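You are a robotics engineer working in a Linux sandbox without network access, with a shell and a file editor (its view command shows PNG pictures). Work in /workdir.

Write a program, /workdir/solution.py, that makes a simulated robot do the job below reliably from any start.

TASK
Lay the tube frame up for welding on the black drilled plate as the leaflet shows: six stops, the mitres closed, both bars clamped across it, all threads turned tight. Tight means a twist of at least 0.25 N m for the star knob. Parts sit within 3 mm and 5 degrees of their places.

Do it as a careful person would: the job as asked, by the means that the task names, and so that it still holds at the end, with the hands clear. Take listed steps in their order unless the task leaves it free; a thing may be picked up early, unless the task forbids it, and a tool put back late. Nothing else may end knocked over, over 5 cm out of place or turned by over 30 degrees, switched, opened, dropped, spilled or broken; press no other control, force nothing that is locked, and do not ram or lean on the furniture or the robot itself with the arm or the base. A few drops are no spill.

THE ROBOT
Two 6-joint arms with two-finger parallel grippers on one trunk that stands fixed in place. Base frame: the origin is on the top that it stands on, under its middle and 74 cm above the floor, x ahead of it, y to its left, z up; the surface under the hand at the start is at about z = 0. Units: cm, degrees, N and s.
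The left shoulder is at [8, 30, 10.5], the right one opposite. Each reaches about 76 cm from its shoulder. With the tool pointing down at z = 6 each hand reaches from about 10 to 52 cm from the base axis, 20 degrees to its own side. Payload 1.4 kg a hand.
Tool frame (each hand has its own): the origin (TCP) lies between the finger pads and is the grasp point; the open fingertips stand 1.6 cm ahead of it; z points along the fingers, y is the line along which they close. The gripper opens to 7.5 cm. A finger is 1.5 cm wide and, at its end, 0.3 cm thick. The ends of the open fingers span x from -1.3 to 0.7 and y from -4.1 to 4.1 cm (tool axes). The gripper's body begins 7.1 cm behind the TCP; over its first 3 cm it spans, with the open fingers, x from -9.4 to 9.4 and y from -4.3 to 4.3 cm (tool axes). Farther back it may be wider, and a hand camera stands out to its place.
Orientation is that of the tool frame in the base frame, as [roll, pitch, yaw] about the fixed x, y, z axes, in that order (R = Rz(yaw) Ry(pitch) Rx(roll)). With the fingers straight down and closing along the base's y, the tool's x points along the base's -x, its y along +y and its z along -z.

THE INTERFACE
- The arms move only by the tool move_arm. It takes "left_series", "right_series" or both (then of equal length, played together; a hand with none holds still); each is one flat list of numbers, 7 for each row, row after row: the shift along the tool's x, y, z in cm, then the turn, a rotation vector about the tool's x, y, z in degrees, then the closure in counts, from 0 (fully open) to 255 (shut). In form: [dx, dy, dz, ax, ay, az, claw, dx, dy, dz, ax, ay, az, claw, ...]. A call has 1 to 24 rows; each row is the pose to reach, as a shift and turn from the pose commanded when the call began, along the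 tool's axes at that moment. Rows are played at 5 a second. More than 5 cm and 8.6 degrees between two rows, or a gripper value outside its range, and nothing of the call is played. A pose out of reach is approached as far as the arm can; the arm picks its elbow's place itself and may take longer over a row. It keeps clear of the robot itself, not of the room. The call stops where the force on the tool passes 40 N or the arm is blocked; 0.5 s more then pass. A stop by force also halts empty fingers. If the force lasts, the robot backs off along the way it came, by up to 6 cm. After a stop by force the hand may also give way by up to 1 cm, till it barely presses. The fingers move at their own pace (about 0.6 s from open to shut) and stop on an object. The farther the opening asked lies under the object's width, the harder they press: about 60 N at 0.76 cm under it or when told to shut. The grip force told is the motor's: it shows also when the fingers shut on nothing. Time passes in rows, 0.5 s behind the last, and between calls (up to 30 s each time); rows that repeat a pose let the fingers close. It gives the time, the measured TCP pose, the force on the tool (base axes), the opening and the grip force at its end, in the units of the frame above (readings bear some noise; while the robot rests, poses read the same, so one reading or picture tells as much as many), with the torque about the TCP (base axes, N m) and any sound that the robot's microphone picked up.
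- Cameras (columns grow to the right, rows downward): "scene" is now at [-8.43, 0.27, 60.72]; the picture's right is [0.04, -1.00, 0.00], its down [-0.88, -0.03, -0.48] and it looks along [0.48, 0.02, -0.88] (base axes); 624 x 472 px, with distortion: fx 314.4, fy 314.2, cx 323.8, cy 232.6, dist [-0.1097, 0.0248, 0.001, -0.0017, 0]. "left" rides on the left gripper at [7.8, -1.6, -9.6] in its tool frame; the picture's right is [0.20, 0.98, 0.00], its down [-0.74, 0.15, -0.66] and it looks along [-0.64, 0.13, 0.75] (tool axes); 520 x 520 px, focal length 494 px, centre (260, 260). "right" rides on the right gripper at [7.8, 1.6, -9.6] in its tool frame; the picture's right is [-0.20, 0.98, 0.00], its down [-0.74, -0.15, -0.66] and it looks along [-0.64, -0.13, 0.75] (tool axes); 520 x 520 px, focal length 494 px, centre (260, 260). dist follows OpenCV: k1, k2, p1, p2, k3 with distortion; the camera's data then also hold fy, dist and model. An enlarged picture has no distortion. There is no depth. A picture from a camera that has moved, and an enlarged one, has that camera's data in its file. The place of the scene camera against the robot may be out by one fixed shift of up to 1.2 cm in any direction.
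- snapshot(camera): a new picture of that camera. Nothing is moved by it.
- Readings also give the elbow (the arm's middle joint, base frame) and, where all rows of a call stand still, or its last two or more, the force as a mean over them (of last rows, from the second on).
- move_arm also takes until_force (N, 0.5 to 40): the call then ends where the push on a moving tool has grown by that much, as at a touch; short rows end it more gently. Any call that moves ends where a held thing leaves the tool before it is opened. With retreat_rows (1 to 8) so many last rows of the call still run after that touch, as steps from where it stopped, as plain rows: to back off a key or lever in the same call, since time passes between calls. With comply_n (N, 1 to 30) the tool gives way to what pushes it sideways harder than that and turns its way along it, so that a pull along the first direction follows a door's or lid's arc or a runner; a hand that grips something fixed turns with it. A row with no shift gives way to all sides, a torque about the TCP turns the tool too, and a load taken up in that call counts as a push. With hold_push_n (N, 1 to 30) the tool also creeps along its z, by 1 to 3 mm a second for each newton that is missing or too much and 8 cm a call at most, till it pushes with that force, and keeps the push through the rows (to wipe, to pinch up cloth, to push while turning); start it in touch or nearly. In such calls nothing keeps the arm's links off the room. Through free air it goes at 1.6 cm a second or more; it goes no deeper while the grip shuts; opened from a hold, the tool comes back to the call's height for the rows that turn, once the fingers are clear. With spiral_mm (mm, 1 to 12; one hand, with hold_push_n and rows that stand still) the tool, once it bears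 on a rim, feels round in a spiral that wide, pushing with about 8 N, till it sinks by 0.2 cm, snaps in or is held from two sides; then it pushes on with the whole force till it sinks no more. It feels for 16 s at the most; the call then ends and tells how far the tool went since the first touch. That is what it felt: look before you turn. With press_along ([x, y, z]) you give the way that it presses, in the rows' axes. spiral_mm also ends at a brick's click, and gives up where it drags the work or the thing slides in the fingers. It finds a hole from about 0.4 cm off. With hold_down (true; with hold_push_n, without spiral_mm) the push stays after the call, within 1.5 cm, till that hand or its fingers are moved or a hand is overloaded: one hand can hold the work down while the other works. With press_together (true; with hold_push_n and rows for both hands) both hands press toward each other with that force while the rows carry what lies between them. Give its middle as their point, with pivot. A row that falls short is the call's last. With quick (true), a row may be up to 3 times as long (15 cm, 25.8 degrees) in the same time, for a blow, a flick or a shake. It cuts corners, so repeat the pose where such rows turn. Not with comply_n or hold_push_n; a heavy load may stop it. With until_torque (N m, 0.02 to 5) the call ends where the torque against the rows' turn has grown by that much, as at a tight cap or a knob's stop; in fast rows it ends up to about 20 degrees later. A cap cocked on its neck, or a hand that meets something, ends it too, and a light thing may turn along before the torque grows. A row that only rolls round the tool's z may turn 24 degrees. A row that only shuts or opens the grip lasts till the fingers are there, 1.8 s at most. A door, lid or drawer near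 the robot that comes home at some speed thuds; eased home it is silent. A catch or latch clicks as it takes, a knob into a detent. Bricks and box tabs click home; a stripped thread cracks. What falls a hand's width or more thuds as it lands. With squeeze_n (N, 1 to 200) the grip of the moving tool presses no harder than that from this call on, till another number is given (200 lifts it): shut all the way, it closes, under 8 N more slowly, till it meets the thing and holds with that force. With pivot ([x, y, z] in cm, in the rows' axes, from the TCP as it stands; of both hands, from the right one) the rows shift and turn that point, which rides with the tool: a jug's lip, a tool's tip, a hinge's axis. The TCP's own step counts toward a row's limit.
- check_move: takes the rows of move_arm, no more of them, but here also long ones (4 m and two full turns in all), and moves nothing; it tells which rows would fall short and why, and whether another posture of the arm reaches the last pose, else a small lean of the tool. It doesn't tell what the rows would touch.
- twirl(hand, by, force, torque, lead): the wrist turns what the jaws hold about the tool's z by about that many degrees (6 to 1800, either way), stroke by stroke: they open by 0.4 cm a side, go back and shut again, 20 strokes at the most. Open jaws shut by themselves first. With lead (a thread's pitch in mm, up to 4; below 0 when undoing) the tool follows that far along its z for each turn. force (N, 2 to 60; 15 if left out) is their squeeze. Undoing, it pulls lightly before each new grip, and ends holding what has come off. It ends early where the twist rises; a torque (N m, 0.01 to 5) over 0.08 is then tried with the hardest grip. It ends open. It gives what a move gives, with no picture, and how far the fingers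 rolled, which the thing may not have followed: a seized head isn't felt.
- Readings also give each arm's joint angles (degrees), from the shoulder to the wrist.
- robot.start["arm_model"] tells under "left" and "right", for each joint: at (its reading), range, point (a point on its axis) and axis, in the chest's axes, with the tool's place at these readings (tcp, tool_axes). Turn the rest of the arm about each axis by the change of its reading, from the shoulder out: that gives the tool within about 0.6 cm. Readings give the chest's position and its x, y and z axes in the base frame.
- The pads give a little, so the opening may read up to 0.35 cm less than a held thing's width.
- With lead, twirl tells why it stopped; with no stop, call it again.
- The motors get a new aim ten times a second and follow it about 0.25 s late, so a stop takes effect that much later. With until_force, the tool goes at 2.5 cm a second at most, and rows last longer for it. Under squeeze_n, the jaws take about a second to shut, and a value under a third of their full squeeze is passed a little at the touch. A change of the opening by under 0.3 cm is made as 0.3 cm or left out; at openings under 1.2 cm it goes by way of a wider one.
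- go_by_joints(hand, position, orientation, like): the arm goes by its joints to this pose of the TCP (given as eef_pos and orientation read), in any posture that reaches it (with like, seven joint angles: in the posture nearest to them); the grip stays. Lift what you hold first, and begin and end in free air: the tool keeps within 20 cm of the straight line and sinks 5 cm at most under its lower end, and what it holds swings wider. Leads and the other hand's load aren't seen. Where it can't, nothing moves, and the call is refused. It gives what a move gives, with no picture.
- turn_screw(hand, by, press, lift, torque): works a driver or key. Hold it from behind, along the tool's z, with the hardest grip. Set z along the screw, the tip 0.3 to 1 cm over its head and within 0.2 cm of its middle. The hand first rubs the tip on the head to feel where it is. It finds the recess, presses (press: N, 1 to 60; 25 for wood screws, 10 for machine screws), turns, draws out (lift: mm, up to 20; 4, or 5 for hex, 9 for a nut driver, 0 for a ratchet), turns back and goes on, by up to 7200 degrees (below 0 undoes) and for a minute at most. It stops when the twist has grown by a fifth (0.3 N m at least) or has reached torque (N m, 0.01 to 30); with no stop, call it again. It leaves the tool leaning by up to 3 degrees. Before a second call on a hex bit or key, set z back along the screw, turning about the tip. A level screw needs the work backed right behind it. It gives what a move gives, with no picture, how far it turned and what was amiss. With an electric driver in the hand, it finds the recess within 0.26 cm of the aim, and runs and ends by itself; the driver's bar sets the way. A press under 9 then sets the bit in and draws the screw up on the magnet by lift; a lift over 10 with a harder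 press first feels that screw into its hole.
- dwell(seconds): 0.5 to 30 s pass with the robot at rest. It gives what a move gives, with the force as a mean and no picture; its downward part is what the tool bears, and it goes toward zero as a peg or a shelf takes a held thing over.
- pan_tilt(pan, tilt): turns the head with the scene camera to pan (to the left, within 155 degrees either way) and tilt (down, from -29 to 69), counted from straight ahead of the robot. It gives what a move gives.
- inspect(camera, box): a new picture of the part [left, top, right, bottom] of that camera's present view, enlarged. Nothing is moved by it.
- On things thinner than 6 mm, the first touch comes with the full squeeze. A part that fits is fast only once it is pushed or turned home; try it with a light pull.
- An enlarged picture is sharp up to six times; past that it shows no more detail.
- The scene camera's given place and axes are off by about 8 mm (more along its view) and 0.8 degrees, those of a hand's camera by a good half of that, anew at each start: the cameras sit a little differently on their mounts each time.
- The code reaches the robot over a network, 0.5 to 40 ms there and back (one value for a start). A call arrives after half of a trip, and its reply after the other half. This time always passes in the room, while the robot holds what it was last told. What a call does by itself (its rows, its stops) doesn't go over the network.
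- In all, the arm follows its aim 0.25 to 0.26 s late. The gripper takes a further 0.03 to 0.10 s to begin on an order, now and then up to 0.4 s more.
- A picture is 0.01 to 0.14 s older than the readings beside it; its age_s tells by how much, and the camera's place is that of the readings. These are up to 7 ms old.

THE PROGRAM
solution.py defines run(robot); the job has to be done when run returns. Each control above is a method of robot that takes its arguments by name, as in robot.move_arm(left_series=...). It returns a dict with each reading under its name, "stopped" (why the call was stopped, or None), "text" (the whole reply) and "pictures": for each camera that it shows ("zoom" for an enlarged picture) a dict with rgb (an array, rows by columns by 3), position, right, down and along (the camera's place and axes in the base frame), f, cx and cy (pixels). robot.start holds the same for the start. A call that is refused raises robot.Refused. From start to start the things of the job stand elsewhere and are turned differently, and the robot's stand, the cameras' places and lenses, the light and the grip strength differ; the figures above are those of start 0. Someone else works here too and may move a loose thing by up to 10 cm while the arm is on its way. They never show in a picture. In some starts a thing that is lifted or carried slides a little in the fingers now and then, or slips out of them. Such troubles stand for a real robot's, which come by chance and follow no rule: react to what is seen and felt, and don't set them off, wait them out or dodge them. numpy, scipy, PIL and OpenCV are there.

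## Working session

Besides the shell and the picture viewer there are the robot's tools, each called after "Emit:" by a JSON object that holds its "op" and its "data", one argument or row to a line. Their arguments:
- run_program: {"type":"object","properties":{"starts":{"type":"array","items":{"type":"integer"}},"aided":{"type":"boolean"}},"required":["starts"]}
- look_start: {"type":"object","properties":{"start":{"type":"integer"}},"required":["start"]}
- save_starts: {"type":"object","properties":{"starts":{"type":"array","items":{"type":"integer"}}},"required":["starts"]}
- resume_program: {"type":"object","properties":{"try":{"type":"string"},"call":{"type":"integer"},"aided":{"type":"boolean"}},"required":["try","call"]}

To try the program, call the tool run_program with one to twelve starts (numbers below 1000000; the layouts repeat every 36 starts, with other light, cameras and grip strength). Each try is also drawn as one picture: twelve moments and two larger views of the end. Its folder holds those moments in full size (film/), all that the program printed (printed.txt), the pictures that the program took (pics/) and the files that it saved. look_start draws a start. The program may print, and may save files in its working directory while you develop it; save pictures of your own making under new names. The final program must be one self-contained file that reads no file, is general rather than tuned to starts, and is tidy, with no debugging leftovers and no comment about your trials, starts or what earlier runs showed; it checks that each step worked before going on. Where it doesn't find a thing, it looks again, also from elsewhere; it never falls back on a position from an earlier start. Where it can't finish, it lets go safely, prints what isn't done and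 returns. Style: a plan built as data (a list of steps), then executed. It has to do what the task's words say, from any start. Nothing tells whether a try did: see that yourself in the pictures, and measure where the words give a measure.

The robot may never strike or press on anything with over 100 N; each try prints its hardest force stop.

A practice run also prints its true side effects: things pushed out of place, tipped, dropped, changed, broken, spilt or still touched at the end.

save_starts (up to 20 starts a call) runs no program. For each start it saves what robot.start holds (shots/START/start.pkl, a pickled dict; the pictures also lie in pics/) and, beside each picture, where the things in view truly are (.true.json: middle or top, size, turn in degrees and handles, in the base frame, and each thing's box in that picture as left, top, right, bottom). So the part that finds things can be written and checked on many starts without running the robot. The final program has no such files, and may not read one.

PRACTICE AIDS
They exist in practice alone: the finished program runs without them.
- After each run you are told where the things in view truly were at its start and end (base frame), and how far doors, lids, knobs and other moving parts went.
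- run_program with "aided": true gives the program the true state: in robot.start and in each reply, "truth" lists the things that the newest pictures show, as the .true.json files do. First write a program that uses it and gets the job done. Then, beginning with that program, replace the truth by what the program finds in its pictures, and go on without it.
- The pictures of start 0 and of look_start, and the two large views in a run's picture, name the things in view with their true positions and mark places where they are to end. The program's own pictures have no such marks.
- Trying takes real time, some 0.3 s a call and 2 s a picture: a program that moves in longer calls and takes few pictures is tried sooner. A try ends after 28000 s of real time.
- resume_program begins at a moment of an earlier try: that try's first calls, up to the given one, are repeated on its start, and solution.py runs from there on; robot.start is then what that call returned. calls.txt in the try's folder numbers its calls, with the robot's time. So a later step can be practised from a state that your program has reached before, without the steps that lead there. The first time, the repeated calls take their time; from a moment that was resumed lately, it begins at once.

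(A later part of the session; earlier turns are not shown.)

View /workdir/runs/001_start0/pics/001_zoom.png

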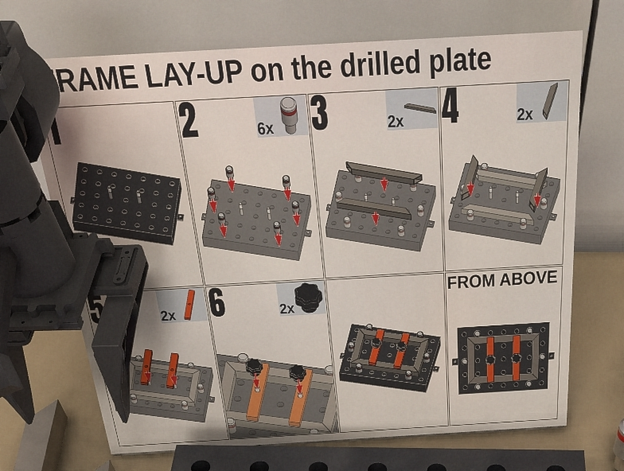

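View /workdir/runs/001_start0/pics/002_zoom.png

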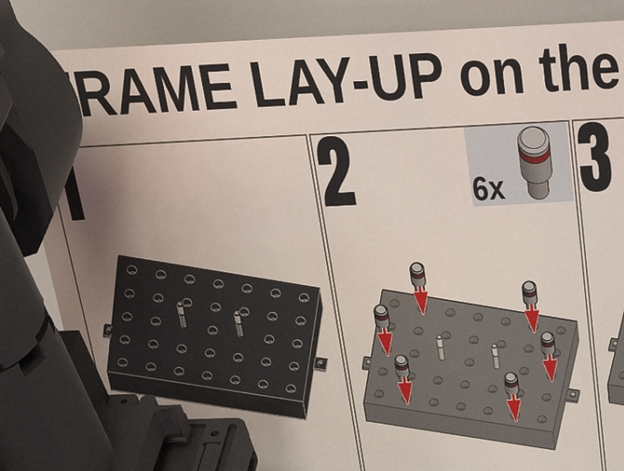

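View /workdir/runs/001_start0/pics/003_zoom.png

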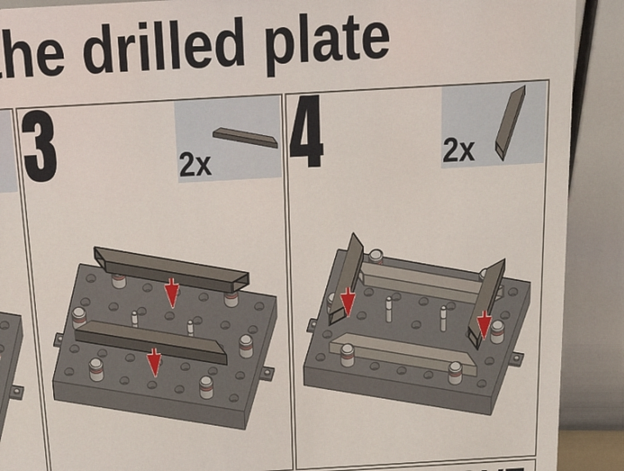

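View /workdir/runs/001_start0/pics/004_zoom.png

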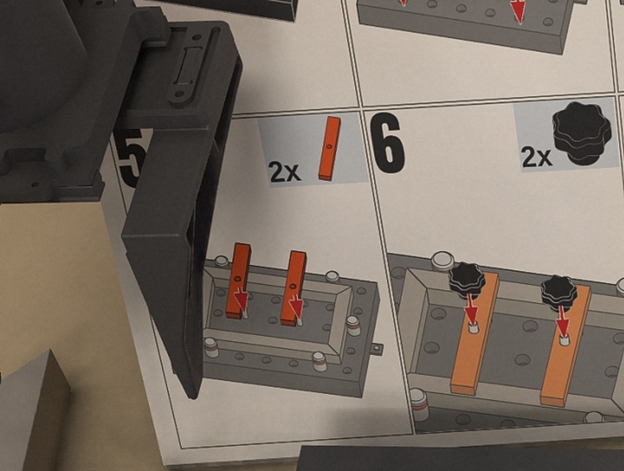

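View /workdir/runs/001_start0/pics/005_zoom.png

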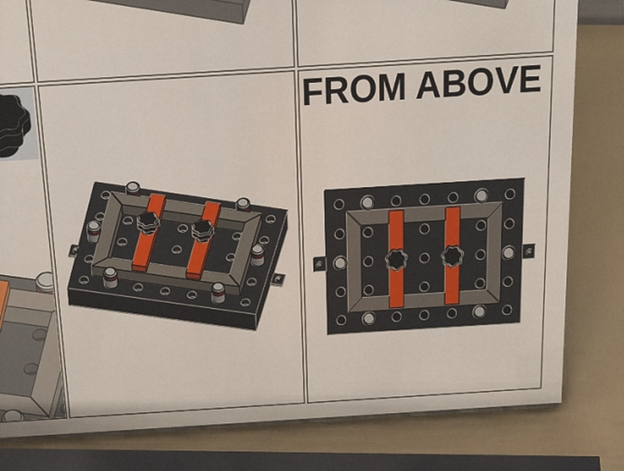

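View /workdir/runs/001_start0/pics/006_zoom.png

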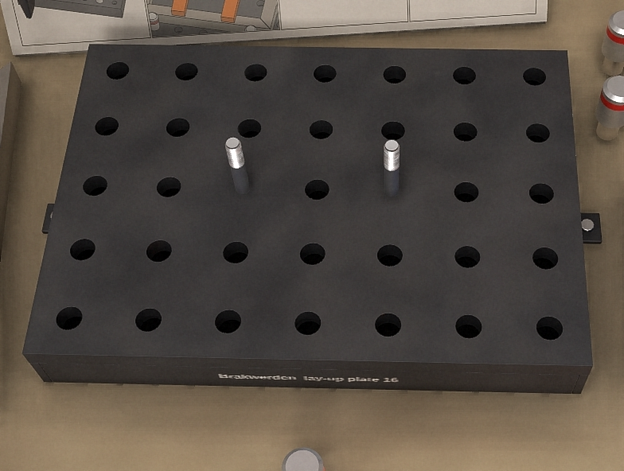

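View /workdir/runs/001_start0/pics/007_zoom.png

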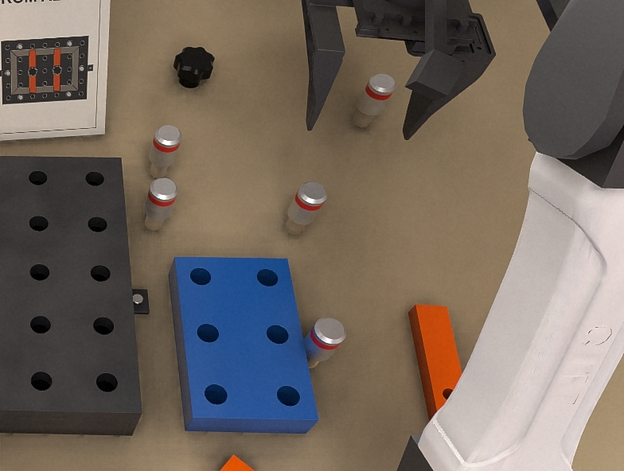

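View /workdir/runs/001_start0/film.png

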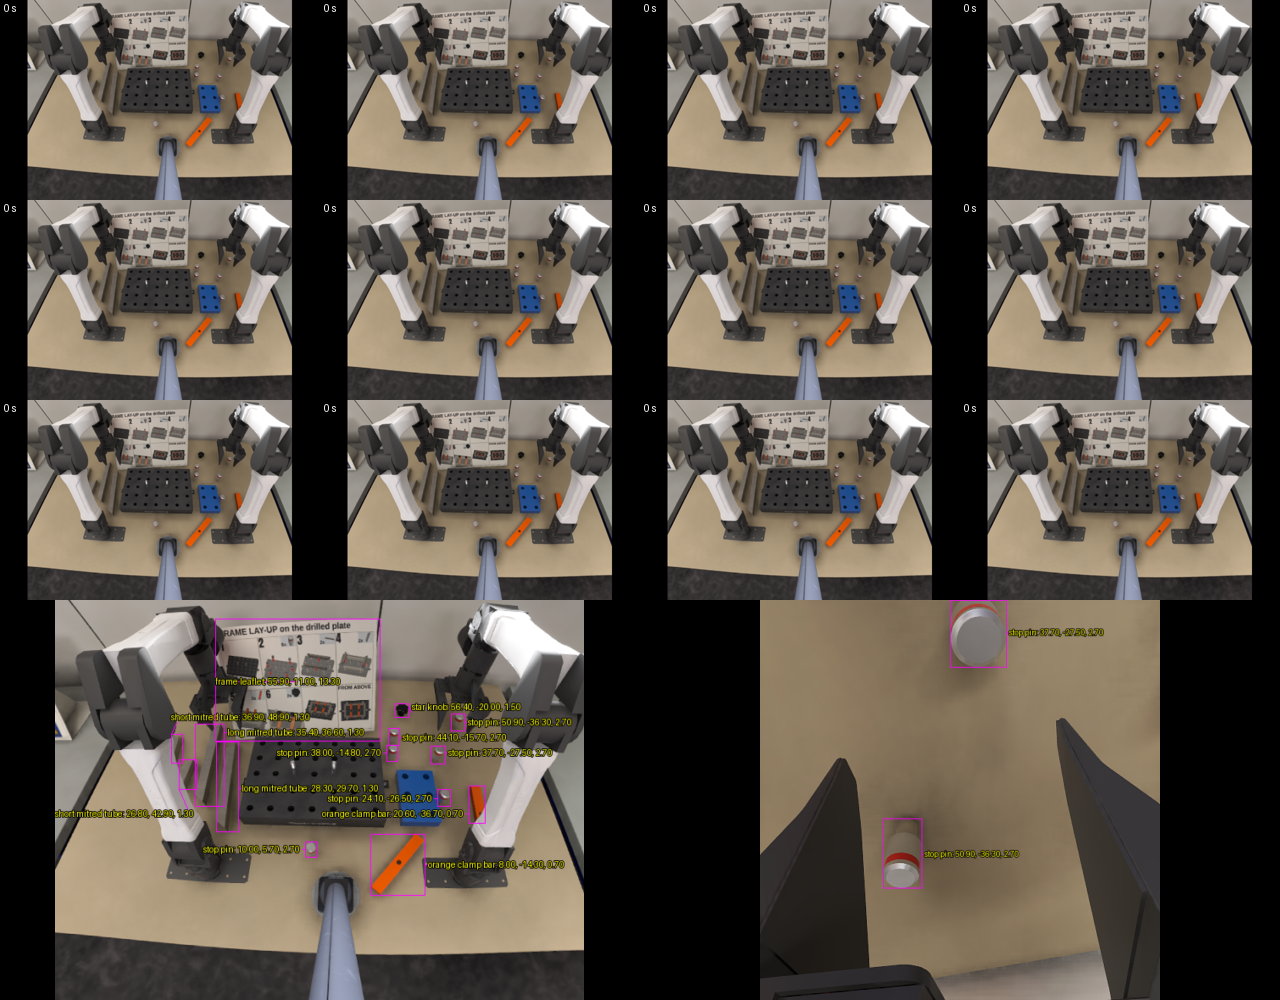

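```bash
cd /workdir; python3 -c "
from PIL import Image
for k in range(3):
    im=Image.new('RGB',(624*3,472*2))
    for i in range(6):
        im.paste(Image.open(f'shots/{k*6+i}/pics/000_scene.png'),(624*(i%3),472*(i//3)))
    im.save(f'/tmp/m{k}.png')
import json,pickle
for s in range(18):
    d=pickle.load(open(f'shots/{s}/start.pkl','rb'))
    print('==',s,d['left_eef_pos'],d['right_eef_pos'],d['chest position'],d['head pan, tilt'],d['pictures']['scene']['position'],d['pictures']['scene']['f'])
    T={}
    for c in ('scene','left','right'):
        for t in json.load(open(f'shots/{s}/pics/000_{c}.true.json'))['things']:
            T[(t['name'],tuple(t['centre']))]=t
    for k,t in sorted(T.items()): print('  ',t['name'],t['centre'],t['size'],t['yaw'],t['tilt'])
"
```

```text
== 0 [39.65, 29.6, 11.58] [39.79, -29.66, 12.1] [-0.0, 0.0, 10.5] [2.1, 61.4] [-8.43  0.27 60.72] 314.4
   frame leaflet [55.9, 11.0, 13.3] [42.0, 19.3, 26.5] -84.0 0
   long mitred tube [28.3, 29.7, 1.3] [27.4, 2.5, 2.5] 6.0 0
   long mitred tube [35.4, 36.6, 1.3] [27.4, 2.5, 2.5] 4.0 0
   orange clamp bar [8.0, -14.3, 0.7] [2.6, 16.8, 1.4] -132.0 0
   orange clamp bar [20.6, -36.7, 0.7] [2.6, 16.8, 1.4] -94.0 0
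   short mitred tube [26.8, 42.9, 1.3] [17.4, 2.5, 2.5] -4.0 0
   short mitred tube [36.9, 48.9, 1.3] [17.4, 2.5, 2.5] -175.0 0
   star knob [56.4, -20.0, 1.5] [4.0, 4.0, 3.0] 64.0 0
   stop pin [10.0, 5.7, 2.7] [2.4, 2.4, 5.4] 88.0 0
   stop pin [24.1, -26.5, 2.7] [2.4, 2.4, 5.4] 148.0 0
   stop pin [37.7, -27.5, 2.7] [2.4, 2.4, 5.4] 29.0 0
   stop pin [38.0, -14.8, 2.7] [2.4, 2.4, 5.4] -18.0 0
   stop pin [44.1, -15.7, 2.7] [2.4, 2.4, 5.4] 89.0 0
   stop pin [50.9, -36.3, 2.7] [2.4, 2.4, 5.4] 85.0 0
== 1 [39.83, 29.55, 11.77] [39.52, -29.66, 12.36] [-0.01, 0.01, 10.48] [1.7, 56.0] [-7.64  0.25 61.47] 358.7
   frame leaflet [60.6, 17.0, 13.3] [42.0, 19.3, 26.5] -88.0 0
   long mitred tube [27.5, 33.1, 1.3] [27.4, 2.5, 2.5] 16.0 0
   long mitred tube [37.8, 42.1, 1.3] [27.4, 2.5, 2.5] -4.0 0
   orange clamp bar [12.6, -13.4, 0.7] [2.6, 16.8, 1.4] 178.0 0
   orange clamp bar [25.2, -31.8, 0.7] [2.6, 16.8, 1.4] -75.0 0
   short mitred tube [35.7, 47.3, 1.3] [17.4, 2.5, 2.5] -1.0 0
   star knob [51.2, -38.7, 1.5] [4.0, 4.0, 3.0] -165.0 0
   star knob [52.5, -15.3, 1.5] [4.0, 4.0, 3.0] -113.0 0
   stop pin [25.2, -24.8, 2.7] [2.4, 2.4, 5.4] 71.0 0
   stop pin [37.6, -31.0, 2.7] [2.4, 2.4, 5.4] 52.0 0
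   stop pin [50.7, -24.4, 2.7] [2.4, 2.4, 5.4] -55.0 0
   stop pin [60.4, -14.4, 2.7] [2.4, 2.4, 5.4] -98.0 0
   stop pin [60.5, -26.7, 2.7] [2.4, 2.4, 5.4] 68.0 0
== 2 [39.58, 29.57, 11.0] [39.82, -29.56, 12.52] [0.01, 0.02, 10.5] [1.5, 63.4] [-8.72  0.19 60.46] 278.4
   frame leaflet [64.0, -0.1, 13.3] [42.0, 19.3, 26.5] -94.0 0
   long mitred tube [37.2, 23.4, 1.3] [27.4, 2.5, 2.5] -4.0 0
   long mitred tube [38.5, 30.2, 1.3] [27.4, 2.5, 2.5] -8.0 0
   orange clamp bar [16.1, -42.6, 0.7] [2.6, 16.8, 1.4] 136.0 0
   orange clamp bar [40.0, -37.0, 0.7] [2.6, 16.8, 1.4] 84.0 0
   short mitred tube [25.7, 48.8, 1.3] [17.4, 2.5, 2.5] 162.0 0
   short mitred tube [31.4, 37.4, 1.3] [17.4, 2.5, 2.5] 8.0 0
   star knob [42.7, -47.2, 1.5] [4.0, 4.0, 3.0] -98.0 0
   star knob [45.7, -20.7, 1.5] [4.0, 4.0, 3.0] -5.0 0
   stop pin [7.0, -7.5, 2.7] [2.4, 2.4, 5.4] 80.0 0
   stop pin [13.0, -19.9, 2.7] [2.4, 2.4, 5.4] -145.0 0
   stop pin [20.6, -7.2, 2.7] [2.4, 2.4, 5.4] -43.0 0
   stop pin [48.6, -14.2, 2.7] [2.4, 2.4, 5.4] 16.0 0
   stop pin [53.6, -35.8, 2.7] [2.4, 2.4, 5.4] -2.0 0
== 3 [39.38, 29.62, 11.57] [19.22, -52.8, 12.05] [-0.0, -0.0, 10.51] [-12.6, 53.1] [-7.47 -1.92 61.9 ] 277.3
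   long mitred tube [32.9, 19.8, 1.3] [27.4, 2.5, 2.5] -3.0 0
   long mitred tube [37.0, 14.5, 1.3] [27.4, 2.5, 2.5] -3.0 0
   orange clamp bar [16.8, -47.1, 0.7] [2.6, 16.8, 1.4] -143.0 0
   orange clamp bar [42.6, -58.5, 0.7] [2.6, 16.8, 1.4] 94.0 0
   short mitred tube [32.3, 37.2, 1.3] [17.4, 2.5, 2.5] 162.0 0
   short mitred tube [38.1, 27.2, 1.3] [17.4, 2.5, 2.5] 6.0 0
   star knob [28.0, -61.1, 1.5] [4.0, 4.0, 3.0] -27.0 0
   star knob [37.1, -46.8, 1.5] [4.0, 4.0, 3.0] -131.0 0
   stop pin [14.6, -32.6, 1.2] [2.4, 2.4, 5.4] 92.0 90
   stop pin [15.4, -18.9, 2.7] [2.4, 2.4, 5.4] 11.0 0
   stop pin [18.4, -9.8, 2.7] [2.4, 2.4, 5.4] -12.0 0
   stop pin [26.2, -28.6, 2.7] [2.4, 2.4, 5.4] -148.0 0
   stop pin [30.6, -48.3, 2.7] [2.4, 2.4, 5.4] -16.0 0
   stop pin [48.5, -41.1, 2.7] [2.4, 2.4, 5.4] -135.0 0
== 4 [39.45, 29.59, 11.69] [39.68, -29.65, 12.15] [-0.01, -0.01, 10.5] [-1.0, 62.8] [-8.64 -0.13 60.54] 276.5
   frame leaflet [65.8, 1.8, 13.3] [42.0, 19.3, 26.5] -94.0 0
   long mitred tube [30.9, 23.9, 1.3] [27.4, 2.5, 2.5] -176.0 0
   long mitred tube [41.4, 30.5, 1.3] [27.4, 2.5, 2.5] -5.0 0
   orange clamp bar [27.4, -41.5, 0.7] [2.6, 16.8, 1.4] -75.0 0
   orange clamp bar [50.4, -37.7, 0.7] [2.6, 16.8, 1.4] -89.0 0
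   short mitred tube [39.6, 38.4, 1.3] [17.4, 2.5, 2.5] 11.0 0
   star knob [13.4, -2.8, 1.5] [4.0, 4.0, 3.0] -107.0 0
   star knob [42.7, -26.0, 1.5] [4.0, 4.0, 3.0] -143.0 0
   stop pin [12.3, -12.2, 2.7] [2.4, 2.4, 5.4] 44.0 0
   stop pin [17.6, -29.0, 2.7] [2.4, 2.4, 5.4] -137.0 0
   stop pin [21.5, -52.8, 2.7] [2.4, 2.4, 5.4] 58.0 0
   stop pin [23.0, -34.6, 2.7] [2.4, 2.4, 5.4] -130.0 0
   stop pin [38.8, -41.5, 2.7] [2.4, 2.4, 5.4] -5.0 0
   stop pin [42.2, -19.2, 2.7] [2.4, 2.4, 5.4] -2.0 0
== 5 [39.73, 29.58, 11.55] [20.78, -51.76, 12.01] [0.01, -0.01, 10.5] [-8.5, 63.1] [-8.77 -1.08 60.49] 309.4
   frame leaflet [62.8, -8.1, 13.3] [42.0, 19.3, 26.5] -89.0 0
   long mitred tube [34.8, 13.3, 1.3] [27.4, 2.5, 2.5] -172.0 0
   long mitred tube [36.4, 20.0, 1.3] [27.4, 2.5, 2.5] -1.0 0
   orange clamp bar [14.7, -42.9, 0.7] [2.6, 16.8, 1.4] 73.0 0
   orange clamp bar [25.9, -54.2, 0.7] [2.6, 16.8, 1.4] -116.0 0
   short mitred tube [23.4, 37.9, 1.3] [17.4, 2.5, 2.5] 27.0 0
   short mitred tube [28.8, 28.5, 1.3] [17.4, 2.5, 2.5] -4.0 0
   star knob [45.2, -58.7, 1.5] [4.0, 4.0, 3.0] 128.0 0
   star knob [46.1, -31.7, 1.5] [4.0, 4.0, 3.0] -42.0 0
   stop pin [28.7, -44.1, 2.7] [2.4, 2.4, 5.4] 88.0 0
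   stop pin [38.1, -48.6, 2.7] [2.4, 2.4, 5.4] 88.0 0
   stop pin [38.2, -28.4, 2.7] [2.4, 2.4, 5.4] -77.0 0
   stop pin [47.8, -37.7, 2.7] [2.4, 2.4, 5.4] 180.0 0
   stop pin [48.3, -20.2, 2.7] [2.4, 2.4, 5.4] -86.0 0
   stop pin [57.2, -34.9, 2.7] [2.4, 2.4, 5.4] -115.0 0
== 6 [39.67, 29.6, 11.74] [39.73, -29.59, 12.21] [-0.0, -0.01, 10.49] [1.1, 53.5] [-7.31  0.17 61.84] 284.9
   frame leaflet [63.6, 3.1, 13.3] [42.0, 19.3, 26.5] -91.0 0
   long mitred tube [27.9, 33.5, 1.3] [27.4, 2.5, 2.5] 8.0 0
   long mitred tube [36.2, 23.1, 1.3] [27.4, 2.5, 2.5] -14.0 0
   orange clamp bar [22.3, -38.9, 0.7] [2.6, 16.8, 1.4] 77.0 0
   orange clamp bar [40.4, -40.5, 0.7] [2.6, 16.8, 1.4] -170.0 0
   short mitred tube [11.5, 9.0, 1.3] [17.4, 2.5, 2.5] -116.0 0
   short mitred tube [16.9, 45.0, 1.3] [17.4, 2.5, 2.5] 41.0 0
   star knob [41.4, -22.4, 1.5] [4.0, 4.0, 3.0] 0.0 0
   star knob [49.2, -38.2, 1.5] [4.0, 4.0, 3.0] -43.0 0
   stop pin [13.5, -18.1, 2.7] [2.4, 2.4, 5.4] 17.0 0
   stop pin [15.3, -10.3, 2.7] [2.4, 2.4, 5.4] 123.0 0
   stop pin [22.1, -50.8, 2.7] [2.4, 2.4, 5.4] -111.0 0
   stop pin [50.0, -11.3, 2.7] [2.4, 2.4, 5.4] 86.0 0
   stop pin [54.0, -27.4, 2.7] [2.4, 2.4, 5.4] 43.0 0
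== 7 [39.83, 29.59, 11.56] [39.63, -29.61, 12.2] [-0.02, 0.0, 10.51] [10.1, 66.8] [-9.37  1.18 60.05] 295.8
   frame leaflet [66.4, 4.7, 13.3] [42.0, 19.3, 26.5] -93.0 0
   long mitred tube [39.1, 41.7, 1.3] [27.4, 2.5, 2.5] 3.0 0
   long mitred tube [40.5, 36.2, 1.3] [27.4, 2.5, 2.5] 3.0 0
   orange clamp bar [22.0, -31.9, 0.7] [2.6, 16.8, 1.4] 93.0 0
   orange clamp bar [44.6, -39.1, 0.7] [2.6, 16.8, 1.4] -86.0 0
   short mitred tube [32.2, 49.7, 1.3] [17.4, 2.5, 2.5] -5.0 0
   short mitred tube [45.5, 57.6, 1.3] [17.4, 2.5, 2.5] 163.0 0
   star knob [5.9, -14.1, 1.5] [4.0, 4.0, 3.0] 9.0 0
   star knob [42.0, -23.6, 1.5] [4.0, 4.0, 3.0] -173.0 0
   stop pin [14.5, 0.9, 2.7] [2.4, 2.4, 5.4] -153.0 0
   stop pin [40.4, -7.9, 2.7] [2.4, 2.4, 5.4] -20.0 0
   stop pin [48.2, -5.9, 2.7] [2.4, 2.4, 5.4] 160.0 0
   stop pin [48.9, 4.3, 2.7] [2.4, 2.4, 5.4] 129.0 0
   stop pin [50.2, -19.3, 2.7] [2.4, 2.4, 5.4] -60.0 0
   stop pin [61.1, -22.2, 2.7] [2.4, 2.4, 5.4] -174.0 0
== 8 [39.61, 29.57, 11.69] [39.57, -29.67, 12.27] [0.01, -0.02, 10.5] [2.1, 56.0] [-7.65  0.3  61.47] 348.8
   frame leaflet [65.7, 1.5, 13.3] [42.0, 19.3, 26.5] -88.0 0
   long mitred tube [28.0, 24.0, 1.3] [27.4, 2.5, 2.5] -13.0 0
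   long mitred tube [42.2, 31.4, 1.3] [27.4, 2.5, 2.5] 0.0 0
   orange clamp bar [39.2, -34.1, 0.7] [2.6, 16.8, 1.4] 101.0 0
   orange clamp bar [42.0, -47.7, 0.7] [2.6, 16.8, 1.4] -2.0 0
   short mitred tube [29.5, 36.1, 1.3] [17.4, 2.5, 2.5] 3.0 0
   short mitred tube [32.1, 48.5, 1.3] [17.4, 2.5, 2.5] 175.0 0
   star knob [44.9, -23.8, 1.5] [4.0, 4.0, 3.0] 83.0 0
   star knob [59.3, -35.4, 1.5] [4.0, 4.0, 3.0] -74.0 0
   stop pin [17.5, 14.3, 2.7] [2.4, 2.4, 5.4] -24.0 0
   stop pin [18.6, -3.7, 2.7] [2.4, 2.4, 5.4] 132.0 0
   stop pin [23.6, -35.4, 2.7] [2.4, 2.4, 5.4] 117.0 0
   stop pin [50.7, -11.1, 2.7] [2.4, 2.4, 5.4] -103.0 0
   stop pin [50.8, -19.9, 2.7] [2.4, 2.4, 5.4] -45.0 0
== 9 [39.7, 29.59, 11.53] [25.47, -48.07, 11.94] [-0.01, 0.01, 10.5] [-7.3, 58.0] [-7.99 -1.02 61.18] 273.1
   frame leaflet [63.2, -0.3, 13.3] [42.0, 19.3, 26.5] -88.0 0
   long mitred tube [34.6, 14.4, 1.3] [27.4, 2.5, 2.5] -5.0 0
   long mitred tube [35.6, 24.6, 1.3] [27.4, 2.5, 2.5] 172.0 0
   orange clamp bar [24.1, -60.2, 0.7] [2.6, 16.8, 1.4] 22.0 0
   orange clamp bar [26.4, -45.6, 0.7] [2.6, 16.8, 1.4] 106.0 0
   short mitred tube [29.0, 35.3, 1.3] [17.4, 2.5, 2.5] -4.0 0
   short mitred tube [45.6, 43.1, 1.3] [17.4, 2.5, 2.5] 3.0 0
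   star knob [47.0, -30.0, 1.5] [4.0, 4.0, 3.0] -176.0 0
   star knob [61.0, -38.8, 1.5] [4.0, 4.0, 3.0] 161.0 0
   stop pin [12.7, -0.5, 2.7] [2.4, 2.4, 5.4] -150.0 0
   stop pin [28.2, -28.9, 2.7] [2.4, 2.4, 5.4] -93.0 0
   stop pin [32.5, -57.7, 2.7] [2.4, 2.4, 5.4] -124.0 0
   stop pin [35.4, -29.5, 3.0] [2.4, 2.4, 5.4] -171.0 24
   stop pin [42.0, -47.2, 2.7] [2.4, 2.4, 5.4] 136.0 0
   stop pin [49.6, -8.3, 2.7] [2.4, 2.4, 5.4] 13.0 0
== 10 [39.75, 29.55, 11.59] [39.71, -29.6, 12.09] [-0.01, 0.01, 10.5] [0.3, 57.7] [-7.880e+00  4.000e-02  6.123e+01] 354.4
   frame leaflet [64.1, 11.0, 13.3] [42.0, 19.3, 26.5] -89.0 0
   long mitred tube [25.7, 35.2, 1.3] [27.4, 2.5, 2.5] 5.0 0
   long mitred tube [43.4, 41.8, 1.3] [27.4, 2.5, 2.5] 3.0 0
   orange clamp bar [32.9, -43.7, 0.7] [2.6, 16.8, 1.4] -57.0 0
   orange clamp bar [36.0, -23.4, 0.7] [2.6, 16.8, 1.4] -83.0 0
   short mitred tube [38.5, 50.4, 1.3] [17.4, 2.5, 2.5] 6.0 0
   star knob [15.1, -7.8, 1.5] [4.0, 4.0, 3.0] -7.0 0
   star knob [50.9, -18.6, 1.5] [4.0, 4.0, 3.0] 117.0 0
   stop pin [13.0, -15.8, 2.7] [2.4, 2.4, 5.4] 66.0 0
   stop pin [14.3, 12.4, 2.7] [2.4, 2.4, 5.4] -74.0 0
   stop pin [17.4, 3.9, 2.7] [2.4, 2.4, 5.4] -136.0 0
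   stop pin [36.2, -29.4, 2.7] [2.4, 2.4, 5.4] 82.0 0
   stop pin [40.7, -9.3, 2.7] [2.4, 2.4, 5.4] 46.0 0
   stop pin [48.4, -5.6, 2.7] [2.4, 2.4, 5.4] -3.0 0
== 11 [39.72, 29.58, 11.5] [18.84, -62.83, 11.82] [-0.02, -0.01, 10.5] [-21.9, 60.1] [-8.79 -2.9  60.9 ] 323.4
   long mitred tube [23.5, -8.4, 1.3] [27.4, 2.5, 2.5] -170.0 0
   long mitred tube [45.6, 1.2, 1.3] [27.4, 2.5, 2.5] 5.0 0
   orange clamp bar [21.4, -77.6, 0.7] [2.6, 16.8, 1.4] 115.0 0
   orange clamp bar [31.5, -65.3, 0.7] [2.6, 16.8, 1.4] -71.0 0
   short mitred tube [22.8, 3.7, 1.3] [17.4, 2.5, 2.5] -39.0 0
   short mitred tube [40.6, 15.3, 1.3] [17.4, 2.5, 2.5] 155.0 0
   star knob [39.5, -51.9, 1.5] [4.0, 4.0, 3.0] -34.0 0
   star knob [55.6, -61.1, 1.5] [4.0, 4.0, 3.0] -117.0 0
   stop pin [6.9, -45.4, 2.7] [2.4, 2.4, 5.4] 149.0 0
   stop pin [11.3, -55.2, 2.7] [2.4, 2.4, 5.4] 20.0 0
   stop pin [18.0, -64.3, 2.7] [2.4, 2.4, 5.4] -110.0 0
   stop pin [20.6, -40.8, 2.7] [2.4, 2.4, 5.4] -30.0 0
   stop pin [43.7, -61.3, 2.7] [2.4, 2.4, 5.4] -95.0 0
== 12 [39.76, 29.59, 11.49] [18.83, -62.85, 11.85] [-0.01, 0.01, 10.51] [-14.4, 58.2] [-8.2  -2.01 61.16] 310.0
   long mitred tube [37.2, -6.1, 1.3] [27.4, 2.5, 2.5] -7.0 0
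   long mitred tube [37.9, 0.2, 1.3] [27.4, 2.5, 2.5] 1.0 0
   orange clamp bar [31.5, -65.0, 0.7] [2.6, 16.8, 1.4] -89.0 0
   orange clamp bar [34.2, -70.5, 0.7] [2.6, 16.8, 1.4] -85.0 0
   short mitred tube [25.0, 18.5, 1.3] [17.4, 2.5, 2.5] -63.0 0
   short mitred tube [43.6, 8.2, 1.3] [17.4, 2.5, 2.5] 21.0 0
   star knob [49.1, -17.4, 1.5] [4.0, 4.0, 3.0] -90.0 0
   star knob [56.7, -61.3, 1.5] [4.0, 4.0, 3.0] -110.0 0
   stop pin [8.1, -47.9, 2.7] [2.4, 2.4, 5.4] -23.0 0
   stop pin [20.9, -70.0, 2.7] [2.4, 2.4, 5.4] -69.0 0
   stop pin [25.2, -47.9, 2.7] [2.4, 2.4, 5.4] 80.0 0
   stop pin [43.3, -50.8, 2.7] [2.4, 2.4, 5.4] 139.0 0
   stop pin [50.5, -58.3, 2.7] [2.4, 2.4, 5.4] -119.0 0
   yellow spatter cup [30.5, 67.5, 1.7] [5.0, 4.0, 3.4] -82.0 0
== 13 [39.71, 29.63, 11.56] [7.05, -66.08, 11.18] [-0.01, -0.01, 10.49] [-21.7, 58.0] [-8.5  -2.98 61.18] 334.3
   long mitred tube [15.8, -20.5, 1.3] [27.4, 2.5, 2.5] 78.0 0
   long mitred tube [23.4, 2.6, 1.3] [27.4, 2.5, 2.5] 9.0 0
   orange clamp bar [13.4, -44.8, 0.7] [2.6, 16.8, 1.4] -7.0 0
   orange clamp bar [18.1, -83.1, 0.7] [2.6, 16.8, 1.4] -158.0 0
   short mitred tube [41.5, 23.4, 1.3] [17.4, 2.5, 2.5] -160.0 0
   short mitred tube [46.5, 13.6, 1.3] [17.4, 2.5, 2.5] 10.0 0
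   star knob [45.6, -50.7, 1.5] [4.0, 4.0, 3.0] -39.0 0
   star knob [49.7, -70.7, 1.5] [4.0, 4.0, 3.0] 0.0 0
   stop pin [11.4, -58.3, 2.7] [2.4, 2.4, 5.4] 88.0 0
   stop pin [27.0, -66.9, 2.7] [2.4, 2.4, 5.4] -70.0 0
   stop pin [27.2, -48.7, 2.7] [2.4, 2.4, 5.4] 173.0 0
   stop pin [39.5, -68.2, 2.7] [2.4, 2.4, 5.4] -26.0 0
   stop pin [55.8, -55.9, 2.7] [2.4, 2.4, 5.4] 77.0 0
== 14 [39.69, 29.58, 12.79] [39.67, -29.55, 12.64] [0.01, -0.01, 10.51] [0.7, 60.0] [-8.21  0.1  60.92] 352.9
   frame leaflet [63.9, 4.0, 13.3] [42.0, 19.3, 26.5] -86.0 0
   long mitred tube [27.8, 23.7, 1.3] [27.4, 2.5, 2.5] -171.0 0
   long mitred tube [29.2, 31.1, 1.3] [27.4, 2.5, 2.5] -175.0 0
   orange clamp bar [26.4, -40.0, 0.7] [2.6, 16.8, 1.4] -92.0 0
   orange clamp bar [30.6, -35.5, 0.7] [2.6, 16.8, 1.4] -89.0 0
   short mitred tube [25.1, 41.4, 1.3] [17.4, 2.5, 2.5] 151.0 0
   short mitred tube [39.5, 52.1, 1.3] [17.4, 2.5, 2.5] 1.0 0
   star knob [8.2, -17.0, 1.5] [4.0, 4.0, 3.0] -65.0 0
   star knob [45.2, -22.2, 1.5] [4.0, 4.0, 3.0] -67.0 0
   stop pin [17.1, 0.7, 2.7] [2.4, 2.4, 5.4] -62.0 0
   stop pin [22.8, -18.7, 2.7] [2.4, 2.4, 5.4] -149.0 27
   stop pin [38.0, -44.6, 2.7] [2.4, 2.4, 5.4] 173.0 0
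   stop pin [50.9, -25.8, 2.7] [2.4, 2.4, 5.4] 20.0 0
   stop pin [56.5, -21.7, 2.7] [2.4, 2.4, 5.4] -89.0 0
== 15 [39.77, 29.59, 11.53] [39.71, -29.65, 12.08] [-0.01, 0.01, 10.51] [16.0, 58.1] [-8.25  2.23 61.17] 327.7
   frame leaflet [65.2, 15.4, 13.3] [42.0, 19.3, 26.5] -87.0 0
   long mitred tube [15.5, 45.1, 1.3] [27.4, 2.5, 2.5] -1.0 0
   long mitred tube [33.2, 50.9, 1.3] [27.4, 2.5, 2.5] -4.0 0
   orange clamp bar [26.0, -22.2, 0.7] [2.6, 16.8, 1.4] -10.0 0
   orange clamp bar [50.6, -21.0, 0.7] [2.6, 16.8, 1.4] 87.0 0
   short mitred tube [26.6, 66.5, 1.3] [17.4, 2.5, 2.5] -144.0 0
   short mitred tube [42.1, 66.1, 1.3] [17.4, 2.5, 2.5] 103.0 0
   star knob [44.3, -7.5, 1.5] [4.0, 4.0, 3.0] 64.0 0
   star knob [52.3, -14.9, 1.5] [4.0, 4.0, 3.0] -30.0 0
   stop pin [14.2, 9.1, 2.7] [2.4, 2.4, 5.4] -140.0 0
   stop pin [17.1, -13.8, 2.7] [2.4, 2.4, 5.4] 94.0 0
   stop pin [20.0, -2.1, 2.7] [2.4, 2.4, 5.4] 131.0 0
   stop pin [20.7, 3.7, 2.7] [2.4, 2.4, 5.4] 44.0 0
   stop pin [36.7, 0.6, 2.7] [2.4, 2.4, 5.4] 64.0 0
   stop pin [44.7, 2.3, 2.7] [2.4, 2.4, 5.4] -158.0 0
== 16 [39.82, 29.59, 11.31] [22.12, -51.16, 12.21] [0.01, 0.0, 10.5] [-6.2, 50.9] [-7.01 -0.98 62.26] 367.5
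   long mitred tube [31.2, 21.0, 1.3] [27.4, 2.5, 2.5] 1.0 0
   long mitred tube [40.4, 16.1, 1.3] [27.4, 2.5, 2.5] 2.0 0
   orange clamp bar [17.5, -43.7, 0.7] [2.6, 16.8, 1.4] 83.0 0
   orange clamp bar [35.6, -61.5, 0.7] [2.6, 16.8, 1.4] -169.0 0
   short mitred tube [39.7, 26.9, 1.3] [17.4, 2.5, 2.5] -5.0 0
   short mitred tube [42.9, 38.1, 1.3] [17.4, 2.5, 2.5] 138.0 0
   star knob [15.4, -18.4, 1.5] [4.0, 4.0, 3.0] 75.0 0
   star knob [42.8, -30.7, 1.5] [4.0, 4.0, 3.0] 92.0 0
   stop pin [13.6, -33.0, 2.7] [2.4, 2.4, 5.4] 53.0 0
   stop pin [18.2, -6.2, 2.7] [2.4, 2.4, 5.4] -172.0 0
   stop pin [26.9, -28.0, 2.7] [2.4, 2.4, 5.4] 165.0 0
   stop pin [46.6, -48.2, 2.7] [2.4, 2.4, 5.4] -77.0 0
   stop pin [50.0, -24.5, 2.7] [2.4, 2.4, 5.4] -173.0 0
   stop pin [65.6, -37.4, 2.7] [2.4, 2.4, 5.4] -11.0 0
== 17 [39.51, 29.57, 11.53] [39.72, -29.66, 12.07] [-0.01, -0.0, 10.5] [-15.2, 55.7] [-7.9  -2.2  61.51] 350.0
   frame leaflet [64.3, -23.8, 13.3] [42.0, 19.3, 26.5] -96.0 0
   long mitred tube [30.0, 3.9, 1.3] [27.4, 2.5, 2.5] -171.0 0
   long mitred tube [37.2, 11.9, 1.3] [27.4, 2.5, 2.5] 3.0 0
   orange clamp bar [5.4, -44.5, 0.7] [2.6, 16.8, 1.4] -96.0 0
   orange clamp bar [11.8, -60.9, 0.7] [2.6, 16.8, 1.4] -152.0 0
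   short mitred tube [35.1, 18.8, 1.3] [17.4, 2.5, 2.5] 5.0 0
   short mitred tube [42.0, 30.5, 1.3] [17.4, 2.5, 2.5] -4.0 0
   star knob [25.6, -38.5, 1.5] [4.0, 4.0, 3.0] -107.0 0
   stop pin [15.4, -8.7, 2.7] [2.4, 2.4, 5.4] 60.0 0
   stop pin [18.3, -21.5, 2.7] [2.4, 2.4, 5.4] 23.0 0
   stop pin [31.7, -38.7, 2.7] [2.4, 2.4, 5.4] -106.0 0
   stop pin [42.9, -38.1, 1.2] [2.4, 2.4, 5.4] -84.0 90
   stop pin [44.4, -45.4, 2.7] [2.4, 2.4, 5.4] -119.0 0
   stop pin [48.3, -34.8, 2.7] [2.4, 2.4, 5.4] -155.0 0
```

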